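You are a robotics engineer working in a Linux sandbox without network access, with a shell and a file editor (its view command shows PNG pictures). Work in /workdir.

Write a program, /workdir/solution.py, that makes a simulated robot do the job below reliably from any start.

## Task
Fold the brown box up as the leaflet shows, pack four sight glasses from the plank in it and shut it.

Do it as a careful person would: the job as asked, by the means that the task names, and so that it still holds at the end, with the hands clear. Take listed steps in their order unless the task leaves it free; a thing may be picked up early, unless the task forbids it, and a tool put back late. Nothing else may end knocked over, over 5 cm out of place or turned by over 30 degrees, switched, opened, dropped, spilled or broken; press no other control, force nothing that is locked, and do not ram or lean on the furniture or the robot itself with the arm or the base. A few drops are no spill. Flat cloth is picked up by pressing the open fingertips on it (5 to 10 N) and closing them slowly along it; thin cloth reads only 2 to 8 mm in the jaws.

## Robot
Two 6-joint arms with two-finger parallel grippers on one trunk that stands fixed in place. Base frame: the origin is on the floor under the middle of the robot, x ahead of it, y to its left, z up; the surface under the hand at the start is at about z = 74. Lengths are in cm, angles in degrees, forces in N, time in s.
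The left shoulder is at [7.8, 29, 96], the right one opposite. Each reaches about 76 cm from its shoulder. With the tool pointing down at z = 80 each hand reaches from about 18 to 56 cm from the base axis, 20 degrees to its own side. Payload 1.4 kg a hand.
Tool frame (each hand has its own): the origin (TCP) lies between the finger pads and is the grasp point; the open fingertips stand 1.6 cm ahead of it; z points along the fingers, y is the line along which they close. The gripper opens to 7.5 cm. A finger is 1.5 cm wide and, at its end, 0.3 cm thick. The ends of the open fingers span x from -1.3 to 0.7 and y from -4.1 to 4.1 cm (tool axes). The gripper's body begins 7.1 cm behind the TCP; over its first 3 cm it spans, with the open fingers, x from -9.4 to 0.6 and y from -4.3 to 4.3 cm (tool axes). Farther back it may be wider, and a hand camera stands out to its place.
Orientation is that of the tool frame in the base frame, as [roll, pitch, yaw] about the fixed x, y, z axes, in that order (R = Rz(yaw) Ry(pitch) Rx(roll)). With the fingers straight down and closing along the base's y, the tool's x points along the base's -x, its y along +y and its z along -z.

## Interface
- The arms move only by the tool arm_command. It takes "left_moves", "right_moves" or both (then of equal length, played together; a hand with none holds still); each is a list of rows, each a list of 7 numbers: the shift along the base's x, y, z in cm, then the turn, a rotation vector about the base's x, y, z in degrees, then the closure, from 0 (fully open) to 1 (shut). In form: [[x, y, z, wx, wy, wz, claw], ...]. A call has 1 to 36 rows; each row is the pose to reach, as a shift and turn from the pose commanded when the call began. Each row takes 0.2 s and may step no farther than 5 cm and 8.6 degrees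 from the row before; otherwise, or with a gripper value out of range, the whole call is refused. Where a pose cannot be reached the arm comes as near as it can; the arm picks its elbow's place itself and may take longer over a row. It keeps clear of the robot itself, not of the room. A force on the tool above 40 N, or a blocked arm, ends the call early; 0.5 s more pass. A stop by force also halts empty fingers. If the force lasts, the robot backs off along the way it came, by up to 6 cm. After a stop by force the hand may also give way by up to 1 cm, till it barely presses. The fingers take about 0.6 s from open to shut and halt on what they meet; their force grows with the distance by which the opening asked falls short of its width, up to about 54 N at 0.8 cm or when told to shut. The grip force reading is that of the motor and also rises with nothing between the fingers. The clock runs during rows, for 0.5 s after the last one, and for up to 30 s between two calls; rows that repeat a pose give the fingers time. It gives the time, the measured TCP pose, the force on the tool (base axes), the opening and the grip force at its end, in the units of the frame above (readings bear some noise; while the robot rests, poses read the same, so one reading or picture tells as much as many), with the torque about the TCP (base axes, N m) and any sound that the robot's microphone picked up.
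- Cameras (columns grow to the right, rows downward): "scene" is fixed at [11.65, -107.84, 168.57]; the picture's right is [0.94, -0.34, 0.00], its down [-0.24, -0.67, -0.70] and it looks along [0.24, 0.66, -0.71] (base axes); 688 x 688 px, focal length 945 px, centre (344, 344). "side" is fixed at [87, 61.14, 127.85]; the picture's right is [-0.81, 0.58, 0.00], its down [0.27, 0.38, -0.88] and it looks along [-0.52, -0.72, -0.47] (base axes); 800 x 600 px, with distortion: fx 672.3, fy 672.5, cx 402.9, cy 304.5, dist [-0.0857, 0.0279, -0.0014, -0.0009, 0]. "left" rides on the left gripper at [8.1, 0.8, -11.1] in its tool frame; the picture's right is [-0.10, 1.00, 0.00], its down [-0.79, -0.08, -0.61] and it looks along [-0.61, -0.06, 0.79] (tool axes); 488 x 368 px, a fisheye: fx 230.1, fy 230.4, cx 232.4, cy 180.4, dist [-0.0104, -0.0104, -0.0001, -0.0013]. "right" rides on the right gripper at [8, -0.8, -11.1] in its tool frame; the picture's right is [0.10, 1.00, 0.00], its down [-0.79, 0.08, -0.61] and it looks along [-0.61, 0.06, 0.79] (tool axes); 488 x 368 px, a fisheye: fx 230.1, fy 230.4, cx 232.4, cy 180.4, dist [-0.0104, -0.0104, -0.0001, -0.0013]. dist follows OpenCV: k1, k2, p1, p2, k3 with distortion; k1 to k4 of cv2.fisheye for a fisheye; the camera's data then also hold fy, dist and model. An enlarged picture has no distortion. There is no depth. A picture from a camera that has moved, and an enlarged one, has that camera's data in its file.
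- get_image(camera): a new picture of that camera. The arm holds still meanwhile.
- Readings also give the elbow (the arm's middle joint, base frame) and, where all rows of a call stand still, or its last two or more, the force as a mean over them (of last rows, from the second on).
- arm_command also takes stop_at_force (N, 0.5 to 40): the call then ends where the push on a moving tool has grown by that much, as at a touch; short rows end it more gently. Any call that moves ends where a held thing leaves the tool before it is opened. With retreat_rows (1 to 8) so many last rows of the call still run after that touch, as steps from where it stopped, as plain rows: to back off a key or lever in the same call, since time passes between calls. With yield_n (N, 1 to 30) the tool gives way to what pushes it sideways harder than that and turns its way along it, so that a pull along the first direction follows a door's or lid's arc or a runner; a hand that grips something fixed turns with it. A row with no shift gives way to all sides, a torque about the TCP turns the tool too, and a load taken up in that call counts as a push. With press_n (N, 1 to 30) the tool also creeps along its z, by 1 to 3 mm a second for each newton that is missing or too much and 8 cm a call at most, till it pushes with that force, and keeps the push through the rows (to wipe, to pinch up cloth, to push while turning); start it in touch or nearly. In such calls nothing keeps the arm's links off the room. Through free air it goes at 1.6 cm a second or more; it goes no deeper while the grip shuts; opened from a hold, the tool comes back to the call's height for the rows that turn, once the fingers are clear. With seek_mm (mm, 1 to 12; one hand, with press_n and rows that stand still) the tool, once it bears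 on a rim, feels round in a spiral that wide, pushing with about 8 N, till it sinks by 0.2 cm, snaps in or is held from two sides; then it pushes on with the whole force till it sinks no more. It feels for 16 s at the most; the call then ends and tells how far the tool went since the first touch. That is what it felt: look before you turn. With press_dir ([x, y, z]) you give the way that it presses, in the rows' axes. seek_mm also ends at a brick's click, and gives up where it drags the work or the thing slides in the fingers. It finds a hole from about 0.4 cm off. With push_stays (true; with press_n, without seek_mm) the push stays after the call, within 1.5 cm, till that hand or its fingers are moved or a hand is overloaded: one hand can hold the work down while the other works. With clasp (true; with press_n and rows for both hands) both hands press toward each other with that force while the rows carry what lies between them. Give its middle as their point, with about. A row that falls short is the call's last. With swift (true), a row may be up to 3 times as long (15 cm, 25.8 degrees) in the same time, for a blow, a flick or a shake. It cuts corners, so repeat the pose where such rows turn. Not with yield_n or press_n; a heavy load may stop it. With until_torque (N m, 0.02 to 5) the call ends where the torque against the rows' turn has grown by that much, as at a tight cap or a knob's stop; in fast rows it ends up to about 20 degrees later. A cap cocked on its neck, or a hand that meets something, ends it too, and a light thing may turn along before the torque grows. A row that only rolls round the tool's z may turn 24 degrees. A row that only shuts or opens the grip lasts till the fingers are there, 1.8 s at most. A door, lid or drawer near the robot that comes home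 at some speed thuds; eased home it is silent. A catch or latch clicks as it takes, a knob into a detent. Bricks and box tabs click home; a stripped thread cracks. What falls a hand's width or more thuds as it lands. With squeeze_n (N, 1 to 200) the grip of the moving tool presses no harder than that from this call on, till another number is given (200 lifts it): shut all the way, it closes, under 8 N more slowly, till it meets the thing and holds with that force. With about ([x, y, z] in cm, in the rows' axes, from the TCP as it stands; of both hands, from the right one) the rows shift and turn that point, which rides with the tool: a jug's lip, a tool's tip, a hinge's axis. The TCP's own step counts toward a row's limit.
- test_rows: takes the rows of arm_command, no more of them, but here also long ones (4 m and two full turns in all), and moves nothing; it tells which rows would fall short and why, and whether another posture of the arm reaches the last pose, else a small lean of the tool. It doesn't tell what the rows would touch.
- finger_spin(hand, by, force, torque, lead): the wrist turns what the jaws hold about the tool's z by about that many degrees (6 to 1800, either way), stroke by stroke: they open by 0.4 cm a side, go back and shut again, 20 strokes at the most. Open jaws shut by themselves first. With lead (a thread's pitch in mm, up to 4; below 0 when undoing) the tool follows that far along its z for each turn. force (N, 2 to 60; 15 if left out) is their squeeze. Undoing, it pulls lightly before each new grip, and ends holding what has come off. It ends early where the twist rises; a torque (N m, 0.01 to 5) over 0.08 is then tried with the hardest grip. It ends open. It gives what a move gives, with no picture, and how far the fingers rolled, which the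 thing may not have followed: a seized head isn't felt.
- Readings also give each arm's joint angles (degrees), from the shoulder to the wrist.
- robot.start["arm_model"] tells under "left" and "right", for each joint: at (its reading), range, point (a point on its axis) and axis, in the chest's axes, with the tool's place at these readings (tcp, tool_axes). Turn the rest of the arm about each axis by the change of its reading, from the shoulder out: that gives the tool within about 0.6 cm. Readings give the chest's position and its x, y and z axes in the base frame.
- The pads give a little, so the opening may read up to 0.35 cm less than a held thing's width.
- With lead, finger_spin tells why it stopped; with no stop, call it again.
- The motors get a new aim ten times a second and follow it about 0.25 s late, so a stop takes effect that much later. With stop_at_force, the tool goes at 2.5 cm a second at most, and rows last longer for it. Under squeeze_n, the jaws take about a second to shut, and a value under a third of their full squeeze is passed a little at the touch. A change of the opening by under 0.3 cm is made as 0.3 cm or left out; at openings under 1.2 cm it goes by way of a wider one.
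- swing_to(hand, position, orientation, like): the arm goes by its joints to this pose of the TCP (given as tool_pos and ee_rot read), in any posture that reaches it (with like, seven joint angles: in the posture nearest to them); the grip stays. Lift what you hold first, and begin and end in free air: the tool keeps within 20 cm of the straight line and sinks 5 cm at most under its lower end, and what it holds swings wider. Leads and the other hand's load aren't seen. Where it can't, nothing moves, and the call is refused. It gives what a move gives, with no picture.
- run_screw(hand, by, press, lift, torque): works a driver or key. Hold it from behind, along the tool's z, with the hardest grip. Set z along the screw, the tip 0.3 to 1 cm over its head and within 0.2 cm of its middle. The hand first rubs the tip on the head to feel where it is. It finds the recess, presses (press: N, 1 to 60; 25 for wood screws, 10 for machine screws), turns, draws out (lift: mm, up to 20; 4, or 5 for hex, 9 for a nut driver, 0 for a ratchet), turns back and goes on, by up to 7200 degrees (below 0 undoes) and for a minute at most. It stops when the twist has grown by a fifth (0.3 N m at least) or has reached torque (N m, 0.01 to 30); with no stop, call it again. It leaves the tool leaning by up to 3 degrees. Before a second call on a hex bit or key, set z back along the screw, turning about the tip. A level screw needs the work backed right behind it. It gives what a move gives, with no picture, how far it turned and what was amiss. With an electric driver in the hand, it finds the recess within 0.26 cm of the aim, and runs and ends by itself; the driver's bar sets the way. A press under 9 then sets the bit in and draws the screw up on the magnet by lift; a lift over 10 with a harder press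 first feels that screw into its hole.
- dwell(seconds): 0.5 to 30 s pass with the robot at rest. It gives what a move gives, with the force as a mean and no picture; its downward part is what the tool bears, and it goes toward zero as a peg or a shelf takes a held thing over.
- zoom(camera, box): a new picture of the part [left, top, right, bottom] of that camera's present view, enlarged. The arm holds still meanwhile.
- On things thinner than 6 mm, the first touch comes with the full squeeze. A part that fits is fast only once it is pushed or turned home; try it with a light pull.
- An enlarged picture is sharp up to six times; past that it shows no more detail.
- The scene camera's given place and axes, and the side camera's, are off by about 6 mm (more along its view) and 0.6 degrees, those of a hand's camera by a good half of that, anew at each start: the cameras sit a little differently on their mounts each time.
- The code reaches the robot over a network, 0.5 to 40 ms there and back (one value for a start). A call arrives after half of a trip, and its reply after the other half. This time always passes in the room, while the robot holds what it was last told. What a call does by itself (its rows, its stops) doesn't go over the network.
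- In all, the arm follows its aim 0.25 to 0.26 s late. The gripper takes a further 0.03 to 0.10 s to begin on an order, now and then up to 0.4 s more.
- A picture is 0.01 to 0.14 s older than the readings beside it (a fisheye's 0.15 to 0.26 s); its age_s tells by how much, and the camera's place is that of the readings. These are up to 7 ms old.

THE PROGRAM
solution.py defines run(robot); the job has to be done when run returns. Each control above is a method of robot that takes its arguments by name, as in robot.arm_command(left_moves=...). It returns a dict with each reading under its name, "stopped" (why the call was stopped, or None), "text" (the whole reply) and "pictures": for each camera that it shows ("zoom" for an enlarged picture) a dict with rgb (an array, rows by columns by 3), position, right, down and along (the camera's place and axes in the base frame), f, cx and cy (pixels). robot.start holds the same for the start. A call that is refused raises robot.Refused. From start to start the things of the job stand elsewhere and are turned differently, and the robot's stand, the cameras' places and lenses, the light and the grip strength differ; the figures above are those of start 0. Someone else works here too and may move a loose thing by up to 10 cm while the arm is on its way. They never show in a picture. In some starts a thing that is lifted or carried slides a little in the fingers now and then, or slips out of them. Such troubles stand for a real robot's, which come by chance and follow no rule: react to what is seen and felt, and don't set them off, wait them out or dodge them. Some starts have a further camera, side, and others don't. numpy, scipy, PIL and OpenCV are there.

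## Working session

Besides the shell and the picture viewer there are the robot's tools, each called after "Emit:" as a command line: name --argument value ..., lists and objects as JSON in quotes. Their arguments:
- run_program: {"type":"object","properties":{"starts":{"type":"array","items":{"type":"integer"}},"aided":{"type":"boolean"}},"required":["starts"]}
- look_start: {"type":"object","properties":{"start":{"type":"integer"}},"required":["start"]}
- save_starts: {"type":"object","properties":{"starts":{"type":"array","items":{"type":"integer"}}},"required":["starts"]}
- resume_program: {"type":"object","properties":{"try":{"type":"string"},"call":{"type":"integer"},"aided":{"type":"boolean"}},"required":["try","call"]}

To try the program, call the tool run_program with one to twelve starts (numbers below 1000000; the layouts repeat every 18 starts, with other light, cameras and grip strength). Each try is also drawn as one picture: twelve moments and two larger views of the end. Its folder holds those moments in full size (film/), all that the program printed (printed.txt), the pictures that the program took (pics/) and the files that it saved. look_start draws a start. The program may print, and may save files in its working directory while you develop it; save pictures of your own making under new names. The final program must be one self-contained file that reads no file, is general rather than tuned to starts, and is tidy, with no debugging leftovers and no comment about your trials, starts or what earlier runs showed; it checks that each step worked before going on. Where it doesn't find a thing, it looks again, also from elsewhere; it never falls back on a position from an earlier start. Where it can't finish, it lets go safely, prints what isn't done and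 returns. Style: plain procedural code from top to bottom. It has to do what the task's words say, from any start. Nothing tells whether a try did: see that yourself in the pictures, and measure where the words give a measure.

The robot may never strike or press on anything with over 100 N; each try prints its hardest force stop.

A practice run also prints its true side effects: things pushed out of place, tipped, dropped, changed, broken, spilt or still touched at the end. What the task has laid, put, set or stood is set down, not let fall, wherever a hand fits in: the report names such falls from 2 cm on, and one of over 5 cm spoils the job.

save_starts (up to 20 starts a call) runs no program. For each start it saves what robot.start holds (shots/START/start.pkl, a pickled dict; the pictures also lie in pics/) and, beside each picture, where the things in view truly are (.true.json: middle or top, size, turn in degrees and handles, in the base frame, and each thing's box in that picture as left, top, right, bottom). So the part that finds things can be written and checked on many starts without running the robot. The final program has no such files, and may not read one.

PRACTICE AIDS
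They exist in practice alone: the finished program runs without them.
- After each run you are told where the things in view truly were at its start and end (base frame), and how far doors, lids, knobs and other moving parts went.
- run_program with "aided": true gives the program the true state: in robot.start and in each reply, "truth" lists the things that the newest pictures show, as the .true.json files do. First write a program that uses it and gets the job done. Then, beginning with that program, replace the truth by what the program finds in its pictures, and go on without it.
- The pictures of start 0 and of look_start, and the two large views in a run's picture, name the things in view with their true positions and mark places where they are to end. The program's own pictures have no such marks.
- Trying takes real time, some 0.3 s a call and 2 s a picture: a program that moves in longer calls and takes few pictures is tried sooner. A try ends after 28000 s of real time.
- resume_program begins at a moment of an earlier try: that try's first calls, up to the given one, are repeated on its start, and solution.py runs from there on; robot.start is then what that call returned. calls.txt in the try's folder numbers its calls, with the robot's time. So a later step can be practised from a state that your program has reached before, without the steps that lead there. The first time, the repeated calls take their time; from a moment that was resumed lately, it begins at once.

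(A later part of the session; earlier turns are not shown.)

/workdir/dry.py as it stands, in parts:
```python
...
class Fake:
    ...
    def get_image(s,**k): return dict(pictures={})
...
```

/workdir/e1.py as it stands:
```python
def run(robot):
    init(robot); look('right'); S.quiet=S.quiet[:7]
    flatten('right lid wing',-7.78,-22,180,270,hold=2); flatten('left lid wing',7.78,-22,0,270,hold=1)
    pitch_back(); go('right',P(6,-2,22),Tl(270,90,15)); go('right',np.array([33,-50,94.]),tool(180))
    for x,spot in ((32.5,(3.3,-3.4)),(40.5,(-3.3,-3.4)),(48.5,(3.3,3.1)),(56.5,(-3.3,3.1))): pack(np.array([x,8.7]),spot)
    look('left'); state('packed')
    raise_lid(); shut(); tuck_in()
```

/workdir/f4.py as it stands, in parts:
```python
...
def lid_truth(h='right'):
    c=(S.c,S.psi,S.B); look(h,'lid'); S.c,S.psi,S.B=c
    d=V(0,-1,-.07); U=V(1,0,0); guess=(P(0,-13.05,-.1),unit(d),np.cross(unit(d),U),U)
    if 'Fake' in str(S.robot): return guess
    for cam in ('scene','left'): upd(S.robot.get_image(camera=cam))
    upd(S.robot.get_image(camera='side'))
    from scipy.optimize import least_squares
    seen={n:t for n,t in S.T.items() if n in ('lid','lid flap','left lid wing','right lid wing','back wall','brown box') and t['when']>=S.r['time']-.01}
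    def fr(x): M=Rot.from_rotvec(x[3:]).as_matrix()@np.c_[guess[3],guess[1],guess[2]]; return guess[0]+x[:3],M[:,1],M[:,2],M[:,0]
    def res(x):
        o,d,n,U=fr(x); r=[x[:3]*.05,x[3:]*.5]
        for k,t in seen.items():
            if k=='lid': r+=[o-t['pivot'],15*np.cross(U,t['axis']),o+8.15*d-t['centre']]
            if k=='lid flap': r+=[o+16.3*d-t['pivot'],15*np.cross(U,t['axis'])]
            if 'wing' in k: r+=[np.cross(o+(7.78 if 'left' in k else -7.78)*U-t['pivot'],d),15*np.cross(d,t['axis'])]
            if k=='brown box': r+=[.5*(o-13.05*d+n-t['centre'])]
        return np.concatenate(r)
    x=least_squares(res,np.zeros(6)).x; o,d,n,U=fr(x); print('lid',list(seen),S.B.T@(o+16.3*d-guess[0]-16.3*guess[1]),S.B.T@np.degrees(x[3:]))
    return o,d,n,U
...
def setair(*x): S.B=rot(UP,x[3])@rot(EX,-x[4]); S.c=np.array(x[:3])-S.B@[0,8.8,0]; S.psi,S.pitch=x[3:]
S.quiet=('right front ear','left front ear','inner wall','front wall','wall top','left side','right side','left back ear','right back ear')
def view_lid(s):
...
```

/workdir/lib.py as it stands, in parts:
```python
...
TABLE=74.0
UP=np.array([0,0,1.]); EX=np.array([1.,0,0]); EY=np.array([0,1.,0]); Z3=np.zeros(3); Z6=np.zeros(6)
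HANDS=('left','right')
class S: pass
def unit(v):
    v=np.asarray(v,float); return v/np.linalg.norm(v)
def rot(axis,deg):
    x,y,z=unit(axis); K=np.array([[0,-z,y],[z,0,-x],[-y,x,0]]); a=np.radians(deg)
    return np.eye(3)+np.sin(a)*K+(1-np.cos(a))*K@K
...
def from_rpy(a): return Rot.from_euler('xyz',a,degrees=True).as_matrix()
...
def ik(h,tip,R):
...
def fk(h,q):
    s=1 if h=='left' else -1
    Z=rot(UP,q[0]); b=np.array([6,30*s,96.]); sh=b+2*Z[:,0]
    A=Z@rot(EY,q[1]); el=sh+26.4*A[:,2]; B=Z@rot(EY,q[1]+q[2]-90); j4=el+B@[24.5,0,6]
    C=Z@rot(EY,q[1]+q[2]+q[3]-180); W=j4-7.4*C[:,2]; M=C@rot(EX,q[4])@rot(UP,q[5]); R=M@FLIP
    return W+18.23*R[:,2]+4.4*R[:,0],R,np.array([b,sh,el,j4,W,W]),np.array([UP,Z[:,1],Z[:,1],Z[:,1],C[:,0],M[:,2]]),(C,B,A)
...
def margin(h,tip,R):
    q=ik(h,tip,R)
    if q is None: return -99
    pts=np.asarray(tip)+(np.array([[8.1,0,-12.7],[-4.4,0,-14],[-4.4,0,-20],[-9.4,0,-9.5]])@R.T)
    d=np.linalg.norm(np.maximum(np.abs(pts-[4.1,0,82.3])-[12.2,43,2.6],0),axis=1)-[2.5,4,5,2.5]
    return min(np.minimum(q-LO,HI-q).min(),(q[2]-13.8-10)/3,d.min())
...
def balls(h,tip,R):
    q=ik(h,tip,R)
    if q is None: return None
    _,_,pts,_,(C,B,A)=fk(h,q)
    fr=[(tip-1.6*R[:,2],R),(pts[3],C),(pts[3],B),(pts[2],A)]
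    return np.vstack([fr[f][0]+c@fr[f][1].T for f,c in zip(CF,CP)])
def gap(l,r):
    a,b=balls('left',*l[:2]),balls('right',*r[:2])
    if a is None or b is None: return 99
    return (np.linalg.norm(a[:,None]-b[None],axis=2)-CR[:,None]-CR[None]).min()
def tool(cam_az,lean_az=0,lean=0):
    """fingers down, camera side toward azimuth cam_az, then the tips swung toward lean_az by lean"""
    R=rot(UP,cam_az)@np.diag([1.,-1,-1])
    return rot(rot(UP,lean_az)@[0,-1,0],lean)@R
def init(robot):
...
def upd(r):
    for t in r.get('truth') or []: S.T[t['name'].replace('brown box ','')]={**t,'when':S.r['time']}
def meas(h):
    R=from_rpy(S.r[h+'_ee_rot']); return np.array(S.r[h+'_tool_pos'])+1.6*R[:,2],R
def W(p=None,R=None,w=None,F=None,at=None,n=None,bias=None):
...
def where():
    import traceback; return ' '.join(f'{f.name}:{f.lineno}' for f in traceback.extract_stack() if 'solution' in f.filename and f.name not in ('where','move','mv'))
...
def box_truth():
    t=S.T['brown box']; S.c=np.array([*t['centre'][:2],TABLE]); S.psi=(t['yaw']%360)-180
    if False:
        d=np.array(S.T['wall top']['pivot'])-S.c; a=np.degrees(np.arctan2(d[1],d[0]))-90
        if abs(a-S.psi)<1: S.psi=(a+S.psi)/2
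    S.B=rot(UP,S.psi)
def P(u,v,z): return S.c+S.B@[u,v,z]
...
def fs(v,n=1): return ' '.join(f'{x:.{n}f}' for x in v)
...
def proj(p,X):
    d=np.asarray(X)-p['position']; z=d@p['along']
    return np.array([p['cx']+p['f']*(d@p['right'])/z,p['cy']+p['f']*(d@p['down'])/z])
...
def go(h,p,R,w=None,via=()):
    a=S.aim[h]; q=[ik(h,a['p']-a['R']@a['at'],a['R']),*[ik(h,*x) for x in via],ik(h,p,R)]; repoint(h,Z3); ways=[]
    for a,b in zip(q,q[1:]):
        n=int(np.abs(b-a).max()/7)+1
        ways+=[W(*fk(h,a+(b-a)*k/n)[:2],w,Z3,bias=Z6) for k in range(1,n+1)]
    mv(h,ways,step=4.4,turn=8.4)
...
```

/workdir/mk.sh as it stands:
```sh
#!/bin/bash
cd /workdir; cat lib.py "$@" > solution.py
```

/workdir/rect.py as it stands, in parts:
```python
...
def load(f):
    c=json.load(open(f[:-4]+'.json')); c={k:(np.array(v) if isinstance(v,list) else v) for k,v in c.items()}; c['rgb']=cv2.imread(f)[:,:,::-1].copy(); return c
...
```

View /workdir/view/a.png

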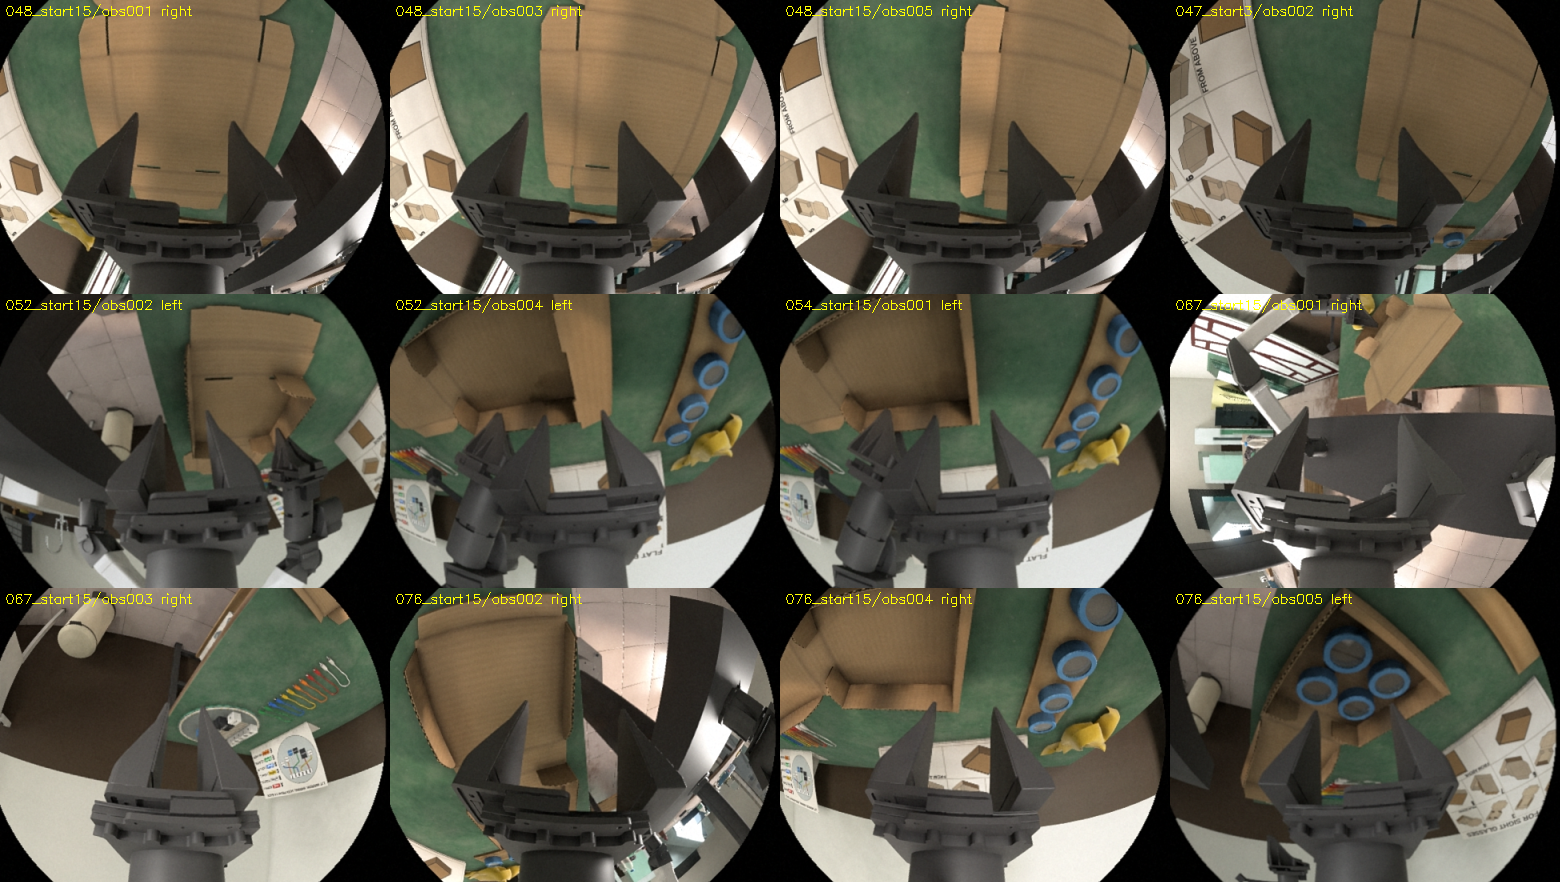

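```bash
cd /workdir; cat > v.py <<'E'
def blank():
    """the die-cut: name -> parent, a point of its crease, its direction when flat, its outline"""
    def both(half): return half+[(-u,v) for u,v in half[::-1]]
    p={'base':(None,(0,0),(0,1),both([(8.25,-8.68),(8.25,8.65)])),
       'front':('base',(0,8.65),(0,1),both([(8.3,8.65),(8.3,12.97)])),
       'top':('front',(0,12.97),(0,1),both([(7.85,12.97),(7.85,13.72)])),
       'inner':('top',(0,13.72),(0,1),both([(7.85,13.72),(7.6,17.8)])),
       'back':('base',(0,-8.68),(0,-1),both([(8.3,-13.05),(8.3,-8.68)])),
       'lid':('back',(0,-13.05),(0,-1),both([(7.78,-29.35),(7.78,-13.05)])),
       'tuck':('lid',(0,-29.35),(0,-1),both([(6.05,-32.8),(7.2,-29.35)]))}
    for s,n in ((1,'far'),(-1,'near')):
        def side(points): return [(s*u,v) for u,v in points][::s]
        p[n]=('base',(s*8.25,0),(s,0),side([(8.25,-8.35),(12.48,-8.35),(12.48,8.35),(8.25,8.35)]))
        p[n+' front ear']=(n,(0,8.33),(0,1),side([(8.45,8.33),(12.3,8.33),(12.3,11.9),(11.3,13.9),(8.45,13.9)]))
        p[n+' back ear']=(n,(0,-8.33),(0,-1),side([(8.45,-13.4),(11.3,-13.4),(12.3,-11.6),(12.3,-8.33),(8.45,-8.33)]))
        p[n+' wing']=('lid',(s*7.78,0),(s,0),side([(7.78,-28.7),(11.2,-27.4),(11.2,-17.7),(10.3,-15),(7.78,-13.65)]))
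    return p
BLANK=blank()
def folded(angles):
    """each panel's turn and shift in the box frame"""
    out={}
    for n,(parent,at,way,_) in BLANK.items():
        R,t=out[parent] if parent else (np.eye(3),Z3)
        if angles.get(n):
            Q=rot((way[1],-way[0],0),angles[n]); a=np.array([*at,.15]); R,t=R@Q,t+R@(a-Q@a)
        out[n]=R,t
    return out
def rim_samples():
    pts,ends,panel=[],[],[]
    for i,(_,_,_,poly) in enumerate(BLANK.values()):
        for a,b in zip(np.array(poly),np.roll(poly,-1,0)):
            n=max(2,int(np.linalg.norm(b-a)/.45))
            for z in (0,.3):
                for k in (np.arange(n)+.5)/n:
                    pts.append([*(a+k*(b-a)),z]); ends.append([*(a+k*(b-a)+.2*unit(b-a)),z]); panel.append(i)
    return np.array(pts),np.array(ends),np.array(panel)
RIM,RIM_NEXT,RIM_PANEL=rim_samples()
def to_pixels(cam,X):
    d=np.asarray(X,float)-cam['position']; x,y,z=d@cam['right'],d@cam['down'],d@cam['along']
    if cam.get('model')=='fisheye':
        r=np.hypot(x,y)+1e-9; t=np.minimum(np.arctan2(r,z),1.7); k=cam['dist']; s=t*(1+k[0]*t**2+k[1]*t**4+k[2]*t**6+k[3]*t**8)/r
    else: s=1/np.maximum(z,1e-3)
    return np.stack([cam['cx']+cam['f']*x*s,cam['cy']+cam.get('fy',cam['f'])*y*s],-1)
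def to_rays(cam,px):
    a,b=(px[...,0]-cam['cx'])/cam['f'],(px[...,1]-cam['cy'])/cam.get('fy',cam['f']); r=np.hypot(a,b)+1e-9
    if cam.get('model')=='fisheye':
        t=r; k=cam['dist']
        for _ in range(5): t=np.minimum(r/(1+k[0]*t**2+k[1]*t**4+k[2]*t**6+k[3]*t**8),1.6)
    else: t=np.arctan(r)
    return (np.sin(t)*a/r)[...,None]*cam['right']+(np.sin(t)*b/r)[...,None]*cam['down']+np.cos(t)[...,None]*cam['along']
def redness(rgb):
    f=cv2.GaussianBlur(rgb.astype(np.float32),(0,0),.7)
    return (f[...,0]-f[...,1])/(f[...,0]+f[...,1]+12)
def sample(im,px):
    p=px.reshape(-1,1,2).astype(np.float32)-.5
    return np.concatenate([cv2.remap(im,p[i:i+30000],None,cv2.INTER_LINEAR,borderValue=0) for i in range(0,len(p),30000)]).reshape(px.shape[:-1])
def posed(x):
    """turn and place of the box frame for a state"""
    B=rot(UP,x['psi'])@rot(EX,-x.get('pitch',0))@rot(EY,x.get('roll',0))
    return B,np.array([x['x'],x['y'],TABLE+x.get('z',0)])
def corrected(view,x):
    """the camera as it truly sits: turned a little about the fingertip and a little higher or lower"""
    cam=view['cam']; k=view['key']; Q=Rot.from_rotvec([x.get(k+a,0) for a in 'xyz'],degrees=True).as_matrix()
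    out={**cam,**{a:Q@cam[a] for a in ('right','down','along')}}
    out['position']=view['tip']+Q@(cam['position']-view['tip'])+np.array([x.get(k+a,0) for a in 'uvh'])
    return out
def in_room(x,pts,panel):
    B,c=posed(x); f=folded(x).values(); R=np.array([B@a for a,_ in f]); t=np.array([c+B@b for _,b in f])
    return np.einsum('nij,nj->ni',R[panel],pts)+t[panel]
def outline(view,x):
    """the rim samples that lie on the box's silhouette, with their outward normals in the picture"""
    cam=corrected(view,x); X=in_room(x,RIM,RIM_PANEL); px=to_pixels(cam,X); t=to_pixels(cam,in_room(x,RIM_NEXT,RIM_PANEL))-px
    n=np.c_[t[:,1],-t[:,0]]/(np.linalg.norm(t,axis=1)[:,None]+1e-9)
    h,w=view['red'].shape; mask=np.zeros((2*h,2*w),np.uint8)
    for i in range(len(BLANK)):
        for z in (0,.3):
            q=px[(RIM_PANEL==i)&(RIM[:,2]==z)]
            cv2.fillPoly(mask,[np.round((2*np.clip(q,-3000,3000)-.5)*16).astype(np.int32)],1,shift=4)
        lo,hi=[np.round((2*np.clip(px[(RIM_PANEL==i)&(RIM[:,2]==z)],-3000,3000)-.5)*16).astype(np.int32) for z in (0,.3)]
        for quad in np.stack([lo,hi,np.roll(hi,1,0),np.roll(lo,1,0)],1): cv2.fillConvexPoly(mask,quad,1,shift=4)
    m=sample(mask.astype(np.float32),2*(px[:,None]+n[:,None]*np.array([-4,-1.2,1.2,4])[:,None]))>.5
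    side=np.where(m[:,1]&~m[:,2]&~m[:,3],1,np.where(m[:,2]&~m[:,1]&~m[:,0],-1,0))
    ok=(side!=0)&(px>3).all(1)&(px<[w-3,h-3]).all(1)&(np.linalg.norm(t,axis=1)>.25)&(sample(view['clear'],px)>.99)
    return np.flatnonzero(ok),px[ok],(n*side[:,None])[ok]
def edges(view,px,n,reach):
    """how far along each normal the nearest step from card to table lies"""
    k=np.arange(-reach-3,reach+3.1,.5); g=sample(view['red'],px[:,None]+n[:,None]*k[:,None]); lo,hi=view['levels']; mid=(lo+hi)/2; span=hi-lo
    j=np.arange(6,len(k)-7)
    step=(g[:,j]>=mid)&(g[:,j+1]<mid)&(np.maximum(g[:,j-3],g[:,j-6])>mid+.3*span)&(np.minimum(g[:,j+4],g[:,j+7])<mid-.25*span)
    best=np.argmin(np.where(step,np.abs(k[j]),1e3),1); i=np.arange(len(px)); a,b=g[i,j[best]],g[i,j[best]+1]
    return step.any(1),k[j[best]]+.5*(a-mid)/np.maximum(a-b,1e-6)
def fit(views,x,spread,reaches=(22,14,8,5,3,3)):
    """move the state, within its spread, till the silhouette lies on the card's edges"""
    names=list(spread); x0=np.array([x.get(n,0.) for n in names]); sd=np.array([spread[n] for n in names]); x={**x,**dict(zip(names,x0))}
    return refine(views,x,names,x0,sd,reaches)
def refine(views,x,names,x0,sd,reaches):
    for reach in reaches:
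        found=[]
        for view in views:
            i,px,n=outline(view,x)
            if len(i): ok,d=edges(view,px,n,reach); found.append((view,i[ok],px[ok]+d[ok,None]*n[ok],n[ok]))
        if sum(len(f[1]) for f in found)<10: return x,None
        def misfit(x): return np.concatenate([np.sum((to_pixels(corrected(v,x),in_room(x,RIM[i],RIM_PANEL[i]))-to)*n,1) for v,i,to,n in found])
        r0=misfit(x); J=np.array([misfit({**x,n:x[n]+.05})-r0 for n in names]).T/.05; at=np.array([x[n] for n in names]); d=np.zeros(len(names))
        for _ in range(5):
            r=r0+J@d; scale=max(.6,reach/4); w=1/(1+(r/scale)**2)**2/(2*scale)**2
            H=J.T@(J*w[:,None])+np.diag(sd**-2.); d=-np.linalg.solve(H,J.T@(w*r0)+(at-x0)/sd**2)
        x={**x,**dict(zip(names,at+d))}
    return x,dict(zip(names,np.sqrt(np.diag(np.linalg.inv(H)))))
def agreement(views,x):
    """numbers of silhouette samples that the pictures bear out, and that they contradict"""
    good=bad=0
    for view in views:
        i,px,n=outline(view,x)
        if len(i):
            ok,d=edges(view,px,n,2); lo,hi=view['levels']; g=sample(view['red'],px[:,None]+n[:,None]*np.array([-2.5,2.5])[:,None])
            good+=ok.sum(); bad+=(~ok&((g[:,0]<lo+.25*(hi-lo))|(g[:,1]>hi-.2*(hi-lo)))).sum()
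    return int(good),int(bad)
def make_view(cam,tip,key):
    red=redness(cam['rgb']); f=cv2.GaussianBlur(cam['rgb'],(0,0),1.5).astype(np.float32); lit=f.max(2)>28
    green=lit&(red<-.06)&(f[...,1]>f[...,2]); brown=lit&(red>.05)&(f[...,2]<.78*f[...,1])
    levels=(np.median(red[green]) if green.any() else -.2,np.median(red[brown]) if brown.any() else .15)
    return dict(cam=cam,tip=tip,key=key,red=red,levels=levels,clear=lit.astype(np.float32))
E
cat > vt.py <<'E'
exec(open('/workdir/lib.py').read()); exec(open('/workdir/v.py').read())
import glob,sys
NAMES={'left side':'far','right side':'near','left front ear':'far front ear','right front ear':'near front ear','left back ear':'far back ear','right back ear':'near back ear','front wall':'front','wall top':'top','inner wall':'inner','back wall':'back','lid':'lid','lid flap':'tuck','left lid wing':'far wing','right lid wing':'near wing'}
def true_state(T):
    t=T['brown box']; x=dict(x=t['centre'][0],y=t['centre'][1],psi=t['yaw']%360-180)
    for k,n in NAMES.items():
        if k in T: x[n]=T[k]['now']
    return x
def load_obs(f):
    o=pickle.load(open(f,'rb')); h=o['h']; R=from_rpy(o['r'][h+'_ee_rot']); tip=np.array(o['r'][h+'_tool_pos'])+1.6*R[:,2]
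    return o,make_view(o['pic'],tip,'c'),R
def draw(view,x,txt='',s=1.):
    im=cv2.resize(view['cam']['rgb'][:,:,::-1],None,fx=s,fy=s,interpolation=cv2.INTER_CUBIC); i,px,n=outline(view,x)
    if len(i):
        ok,d=edges(view,px,n,2)
        for p,k in zip(px,ok): cv2.circle(im,tuple(np.round((p*s-.5)*8).astype(int)),6,(255,255,0) if k else (0,0,255),-1,shift=3)
    cv2.putText(im,txt,(5,im.shape[0]-8),0,.45,(0,255,255),1); return im
def sheet(T,c=4):
    T=T+[T[0]*0]*(-len(T)%c); cv2.imwrite('/workdir/view/a.png',np.vstack([np.hstack(T[i:i+c]) for i in range(0,len(T),c)]))
E
cat > t.py <<'E'
exec(open('vt.py').read())
T=[]
for f in sorted(glob.glob('runs/045*/obs*.pkl'))[::2]+sorted(glob.glob('runs/047*/obs*.pkl'))[::3]+sorted(glob.glob('runs/048*/obs*.pkl'))[::2]:
    o,v,R=load_obs(f); x=true_state(o['T']); t0=time.time()
    y,sd=fit([v],x,dict(cx=4,cy=4,cz=4,cu=1,cv=1,ch=1))
    d=np.array([y['c'+a] for a in 'xyz'])
    print(f[5:-4],o['h'][0],fs(o['r'][o['h']+'_joint angles'],0),'| d',fs(d),'| tool',fs(R.T@d),'| t',fs([y['c'+a] for a in 'uvh'],2),agreement([v],y),fs(v['levels'],2),f'{time.time()-t0:.1f}')
    T.append(draw(v,y,f[5:-4],.8))
sheet(T[::2][:12])
E
python3 t.py
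```

```text
045_start15/obs001 r 21 26 0 106 46 90 -75 | d -0.7 -3.1 -2.6 | tool 3.0 1.0 2.6 | t 0.05 0.36 -0.62 (162, 4) -0.11 0.10 0.1
045_start15/obs003 r 21 40 0 84 49 92 -76 | d -0.2 -3.5 -1.7 | tool 3.5 0.8 1.6 | t 0.17 0.69 0.02 (203, 0) -0.11 0.10 0.1
045_start15/obs005 r 21 38 0 90 47 90 -78 | d 0.2 -2.7 -2.4 | tool 2.7 0.4 2.3 | t -0.04 0.15 0.00 (161, 33) -0.11 0.10 0.1
045_start15/obs007 r 22 32 0 100 43 90 -78 | d 0.4 -0.5 -2.2 | tool 0.6 -0.1 2.2 | t 0.10 0.20 0.02 (147, 74) -0.11 0.10 0.1
045_start15/obs009 r 29 7 0 135 44 87 -73 | d -0.8 -1.7 -1.3 | tool 1.5 1.0 1.4 | t 0.25 -0.12 0.10 (67, 106) -0.11 0.10 0.1
047_start15/obs001 r 22 26 0 106 46 91 -74 | d -0.5 -3.5 -2.6 | tool 3.4 1.0 2.6 | t 0.06 0.37 -0.31 (154, 6) -0.11 0.10 0.1
047_start15/obs004 r 22 34 0 96 46 91 -77 | d 0.1 -3.1 -1.9 | tool 3.0 0.5 1.8 | t 0.14 0.27 0.23 (148, 42) -0.11 0.10 0.1
047_start15/obs007 r 18 23 0 111 45 90 -80 | d -0.5 -2.3 -2.4 | tool 2.2 0.9 2.4 | t 0.05 0.58 -0.47 (155, 45) -0.11 0.10 0.1
047_start15/obs010 r 27 12 0 130 46 87 -70 | d -1.5 -1.4 -1.3 | tool 1.2 1.5 1.6 | t 0.03 0.08 0.10 (87, 58) -0.10 0.10 0.1
047_start15/obs013 r -11 36 0 93 47 89 -105 | d -0.2 -3.1 -2.7 | tool 3.1 0.6 2.6 | t 0.11 0.20 0.20 (237, 103) -0.11 0.10 0.1
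047_start15/obs016 r 19 24 0 109 46 90 -70 | d -0.5 -2.6 -1.7 | tool 2.6 0.5 1.6 | t 0.29 0.63 -0.52 (146, 73) -0.11 0.10 0.1
047_start15/obs019 r -16 10 0 132 44 91 -103 | d -1.4 0.2 -1.7 | tool -0.1 1.2 1.8 | t -0.40 0.48 -0.04 (237, 60) -0.11 0.10 0.1
047_start3/obs003 r 19 33 0 96 45 93 -64 | d 0.9 -7.3 2.2 | tool 7.1 -2.1 -2.0 | t 0.67 0.38 0.31 (157, 19) -0.12 0.09 0.1
047_start3/obs006 r 28 15 0 125 46 87 -60 | d 0.8 -5.5 3.6 | tool 5.5 -0.5 -3.6 | t 1.91 0.40 0.25 (195, 0) -0.11 0.09 0.1
047_start3/obs009 r 19 24 0 110 46 90 -64 | d 0.7 -6.1 2.7 | tool 5.9 -1.4 -2.7 | t 0.97 0.72 -0.83 (204, 7) -0.12 0.09 0.1
047_start3/obs012 r -14 26 0 108 40 89 -93 | d -2.7 -6.3 2.8 | tool 6.7 1.2 -3.0 | t -0.28 -0.23 0.55 (285, 21) -0.12 0.09 0.1
047_start3/obs015 r -7 -0 0 143 43 89 -77 | d -1.4 -5.1 1.0 | tool 5.3 -0.4 -1.0 | t 0.94 0.30 0.20 (262, 10) -0.11 0.10 0.1
048_start15/obs001 r 22 26 0 107 46 91 -74 | d -0.9 -3.0 -2.1 | tool 2.9 1.3 2.1 | t 0.25 0.42 -0.74 (156, 5) -0.11 0.10 0.1
048_start15/obs003 r 20 38 0 88 48 91 -77 | d -0.8 -0.9 -2.6 | tool 0.8 1.1 2.5 | t -1.04 0.47 0.11 (219, 4) -0.11 0.10 0.1
048_start15/obs005 r 20 36 0 92 46 92 -77 | d -0.7 -2.8 -2.8 | tool 2.7 1.3 2.7 | t 0.02 1.10 -0.15 (146, 44) -0.11 0.10 0.1
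048_start15/obs007 r 21 30 0 103 42 92 -76 | d 0.1 -1.1 -2.2 | tool 1.1 0.3 2.2 | t -0.09 0.91 -0.46 (96, 40) -0.11 0.10 0.1
048_start15/obs009 r 22 22 0 116 40 91 -74 | d -1.3 -0.9 -2.6 | tool 0.7 1.5 2.6 | t 0.05 0.17 0.02 (83, 79) -0.11 0.10 0.1
048_start15/obs011 r 19 25 0 109 45 90 -73 | d -0.8 -3.1 -1.8 | tool 3.1 0.9 1.8 | t 0.18 0.76 -0.19 (132, 11) -0.11 0.10 0.1
048_start15/obs013 r 24 16 0 126 47 87 -70 | d -1.9 -1.4 -0.7 | tool 1.3 1.9 1.0 | t 0.30 -0.17 0.29 (168, 2) -0.11 0.10 0.1
048_start15/obs015 r 22 23 0 116 51 87 -71 | d -2.0 -1.0 -2.6 | tool 0.9 1.5 2.9 | t -0.19 0.51 0.54 (121, 17) -0.11 0.10 0.1
```

View /workdir/view/a.png

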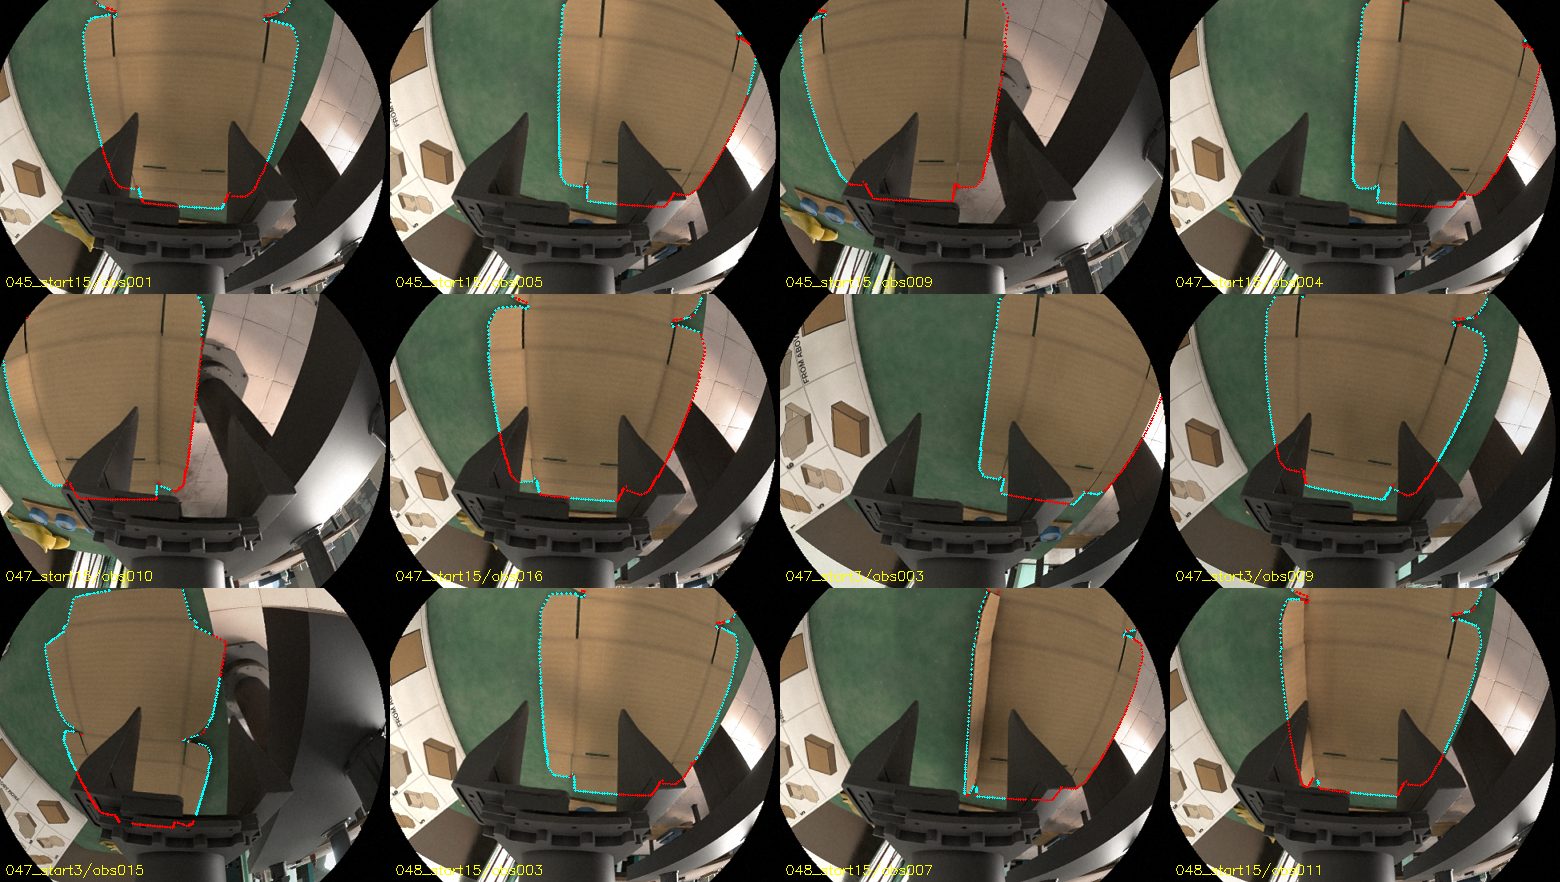

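```bash
cd /workdir; cat > t.py <<'E'
exec(open('vt.py').read())
T=[]
for n in (0,1,2,3,5,8,11,15):
    st=pickle.load(open(f'shots/{n}/start.pkl','rb')); row=[]
    for h in HANDS:
        cam=st['pictures'][h]; R=from_rpy(st[h+'_ee_rot']); p=np.array(st[h+'_tool_pos'])
        v=make_view(cam,p,'c')
        if h=='left': print(n,fs(R.T@(cam['position']-p),2),cam['f'],cam['cx'],cam['cy'],cam['rgb'].shape,fs(v['levels'],2))
        for s in (-1,1):
            q=to_pixels(cam,p+np.array([[.7,s*3.75,1.6],[.7,s*4.05,1.6],[-.8,s*3.75,1.6]])@R.T); c=np.round(q[0]).astype(int)
            im=cv2.resize(cam['rgb'][c[1]-15:c[1]+25,c[0]-20:c[0]+20,::-1],None,fx=4.5,fy=4.5,interpolation=cv2.INTER_CUBIC)
            for a in q: cv2.circle(im,tuple(np.round((a-c+[20,15])*4.5).astype(int)),2,(0,0,255),-1)
            T.append(im)
sheet(T,8)
E
python3 t.py
```

```text
0 8.08 0.71 -11.05 230.1 232.4 180.4 (368, 488, 3) -0.14 0.07
1 7.97 0.78 -11.10 230.1 232.4 180.4 (368, 488, 3) -0.14 0.08
2 8.08 0.84 -11.08 230.1 232.4 180.4 (368, 488, 3) -0.08 0.13
3 8.13 0.78 -11.08 230.1 232.4 180.4 (368, 488, 3) -0.13 0.08
5 8.10 0.88 -11.09 230.1 232.4 180.4 (368, 488, 3) -0.11 0.10
8 8.07 0.83 -11.05 230.1 232.4 180.4 (368, 488, 3) -0.14 0.07
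11 7.93 0.75 -11.08 230.1 232.4 180.4 (368, 488, 3) -0.11 0.10
15 8.09 0.85 -10.98 230.1 232.4 180.4 (368, 488, 3) -0.13 0.09
```

View /workdir/view/a.png

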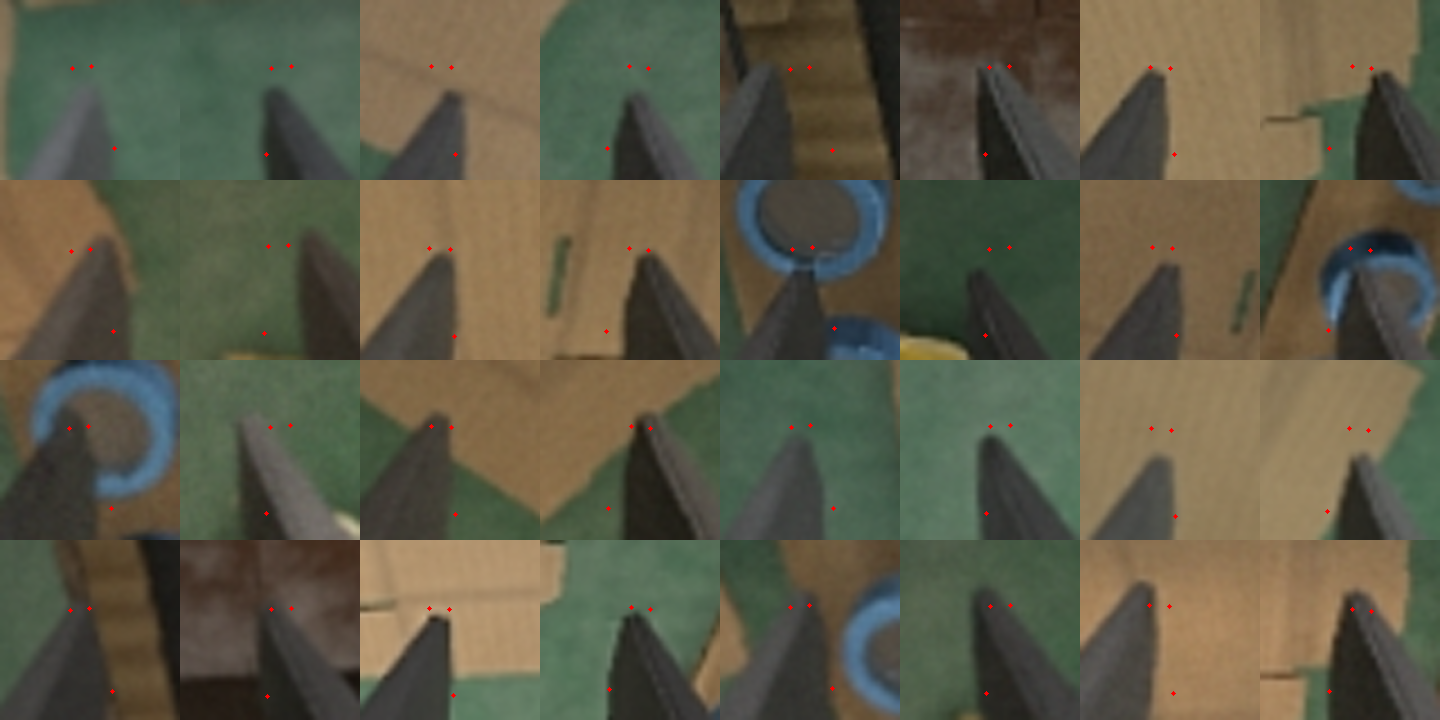

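```bash
cd /workdir; cat > e1.py <<'E'
def lowest(h,p,R):
    b=balls(h,p,R)
    return -99 if b is None else (b[:,2]-CR).min()-TABLE
def run(robot):
    init(robot); box_truth(); rng=np.random.default_rng(1); out=[]
    for h in ('right','left'):
        o='left' if h=='right' else 'right'; go(o,np.array([30,42 if o=='left' else -52,95.]),tool(180))
        n=0
        for i in range(20000):
            R=tool(rng.uniform(60,300),rng.uniform(0,360),rng.uniform(0,45)); d=R@unit([-.25,0,1]); tgt=P(rng.uniform(-4,4),rng.uniform(-20,5) if h=='right' else rng.uniform(-5,8),0)
            H=rng.uniform(20,30); p=tgt+d*H/d[2]-R@[8.1,0,-12.7]
            if d[2]>-.6 or margin(h,p,R)<5 or p[0]>54: continue
            a=ik(h,S.aim[h]['p'],S.aim[h]['R']); b=ik(h,p,R); way=[fk(h,a+(b-a)*t)[:2] for t in np.linspace(0,1,12)]
            if min(lowest(h,*w) for w in way)<6 or min(margin(h,*w) for w in way[1:])<2.5 or max(w[0][0] for w in way)>55: continue
            if min(gap(*([S.sent[o],w] if o=='left' else [w,S.sent[o]])) for w in way)<3: continue
            go(h,p,R,7.5); r=robot.get_image(camera=h); upd(r)
            if r['pictures']: out.append(dict(h=h,pic=r['pictures'][h],r={k:v for k,v in S.r.items() if k not in ('text','pictures','truth')},T=dict(S.T),cmd=S.sent[h]))
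            n+=1
            if n==18: break
    pickle.dump(out,open('cal.pkl','wb'))
E
./mk.sh e1.py; python3 dry.py 3 8 14 15
```

```text
3
8
14
15
```

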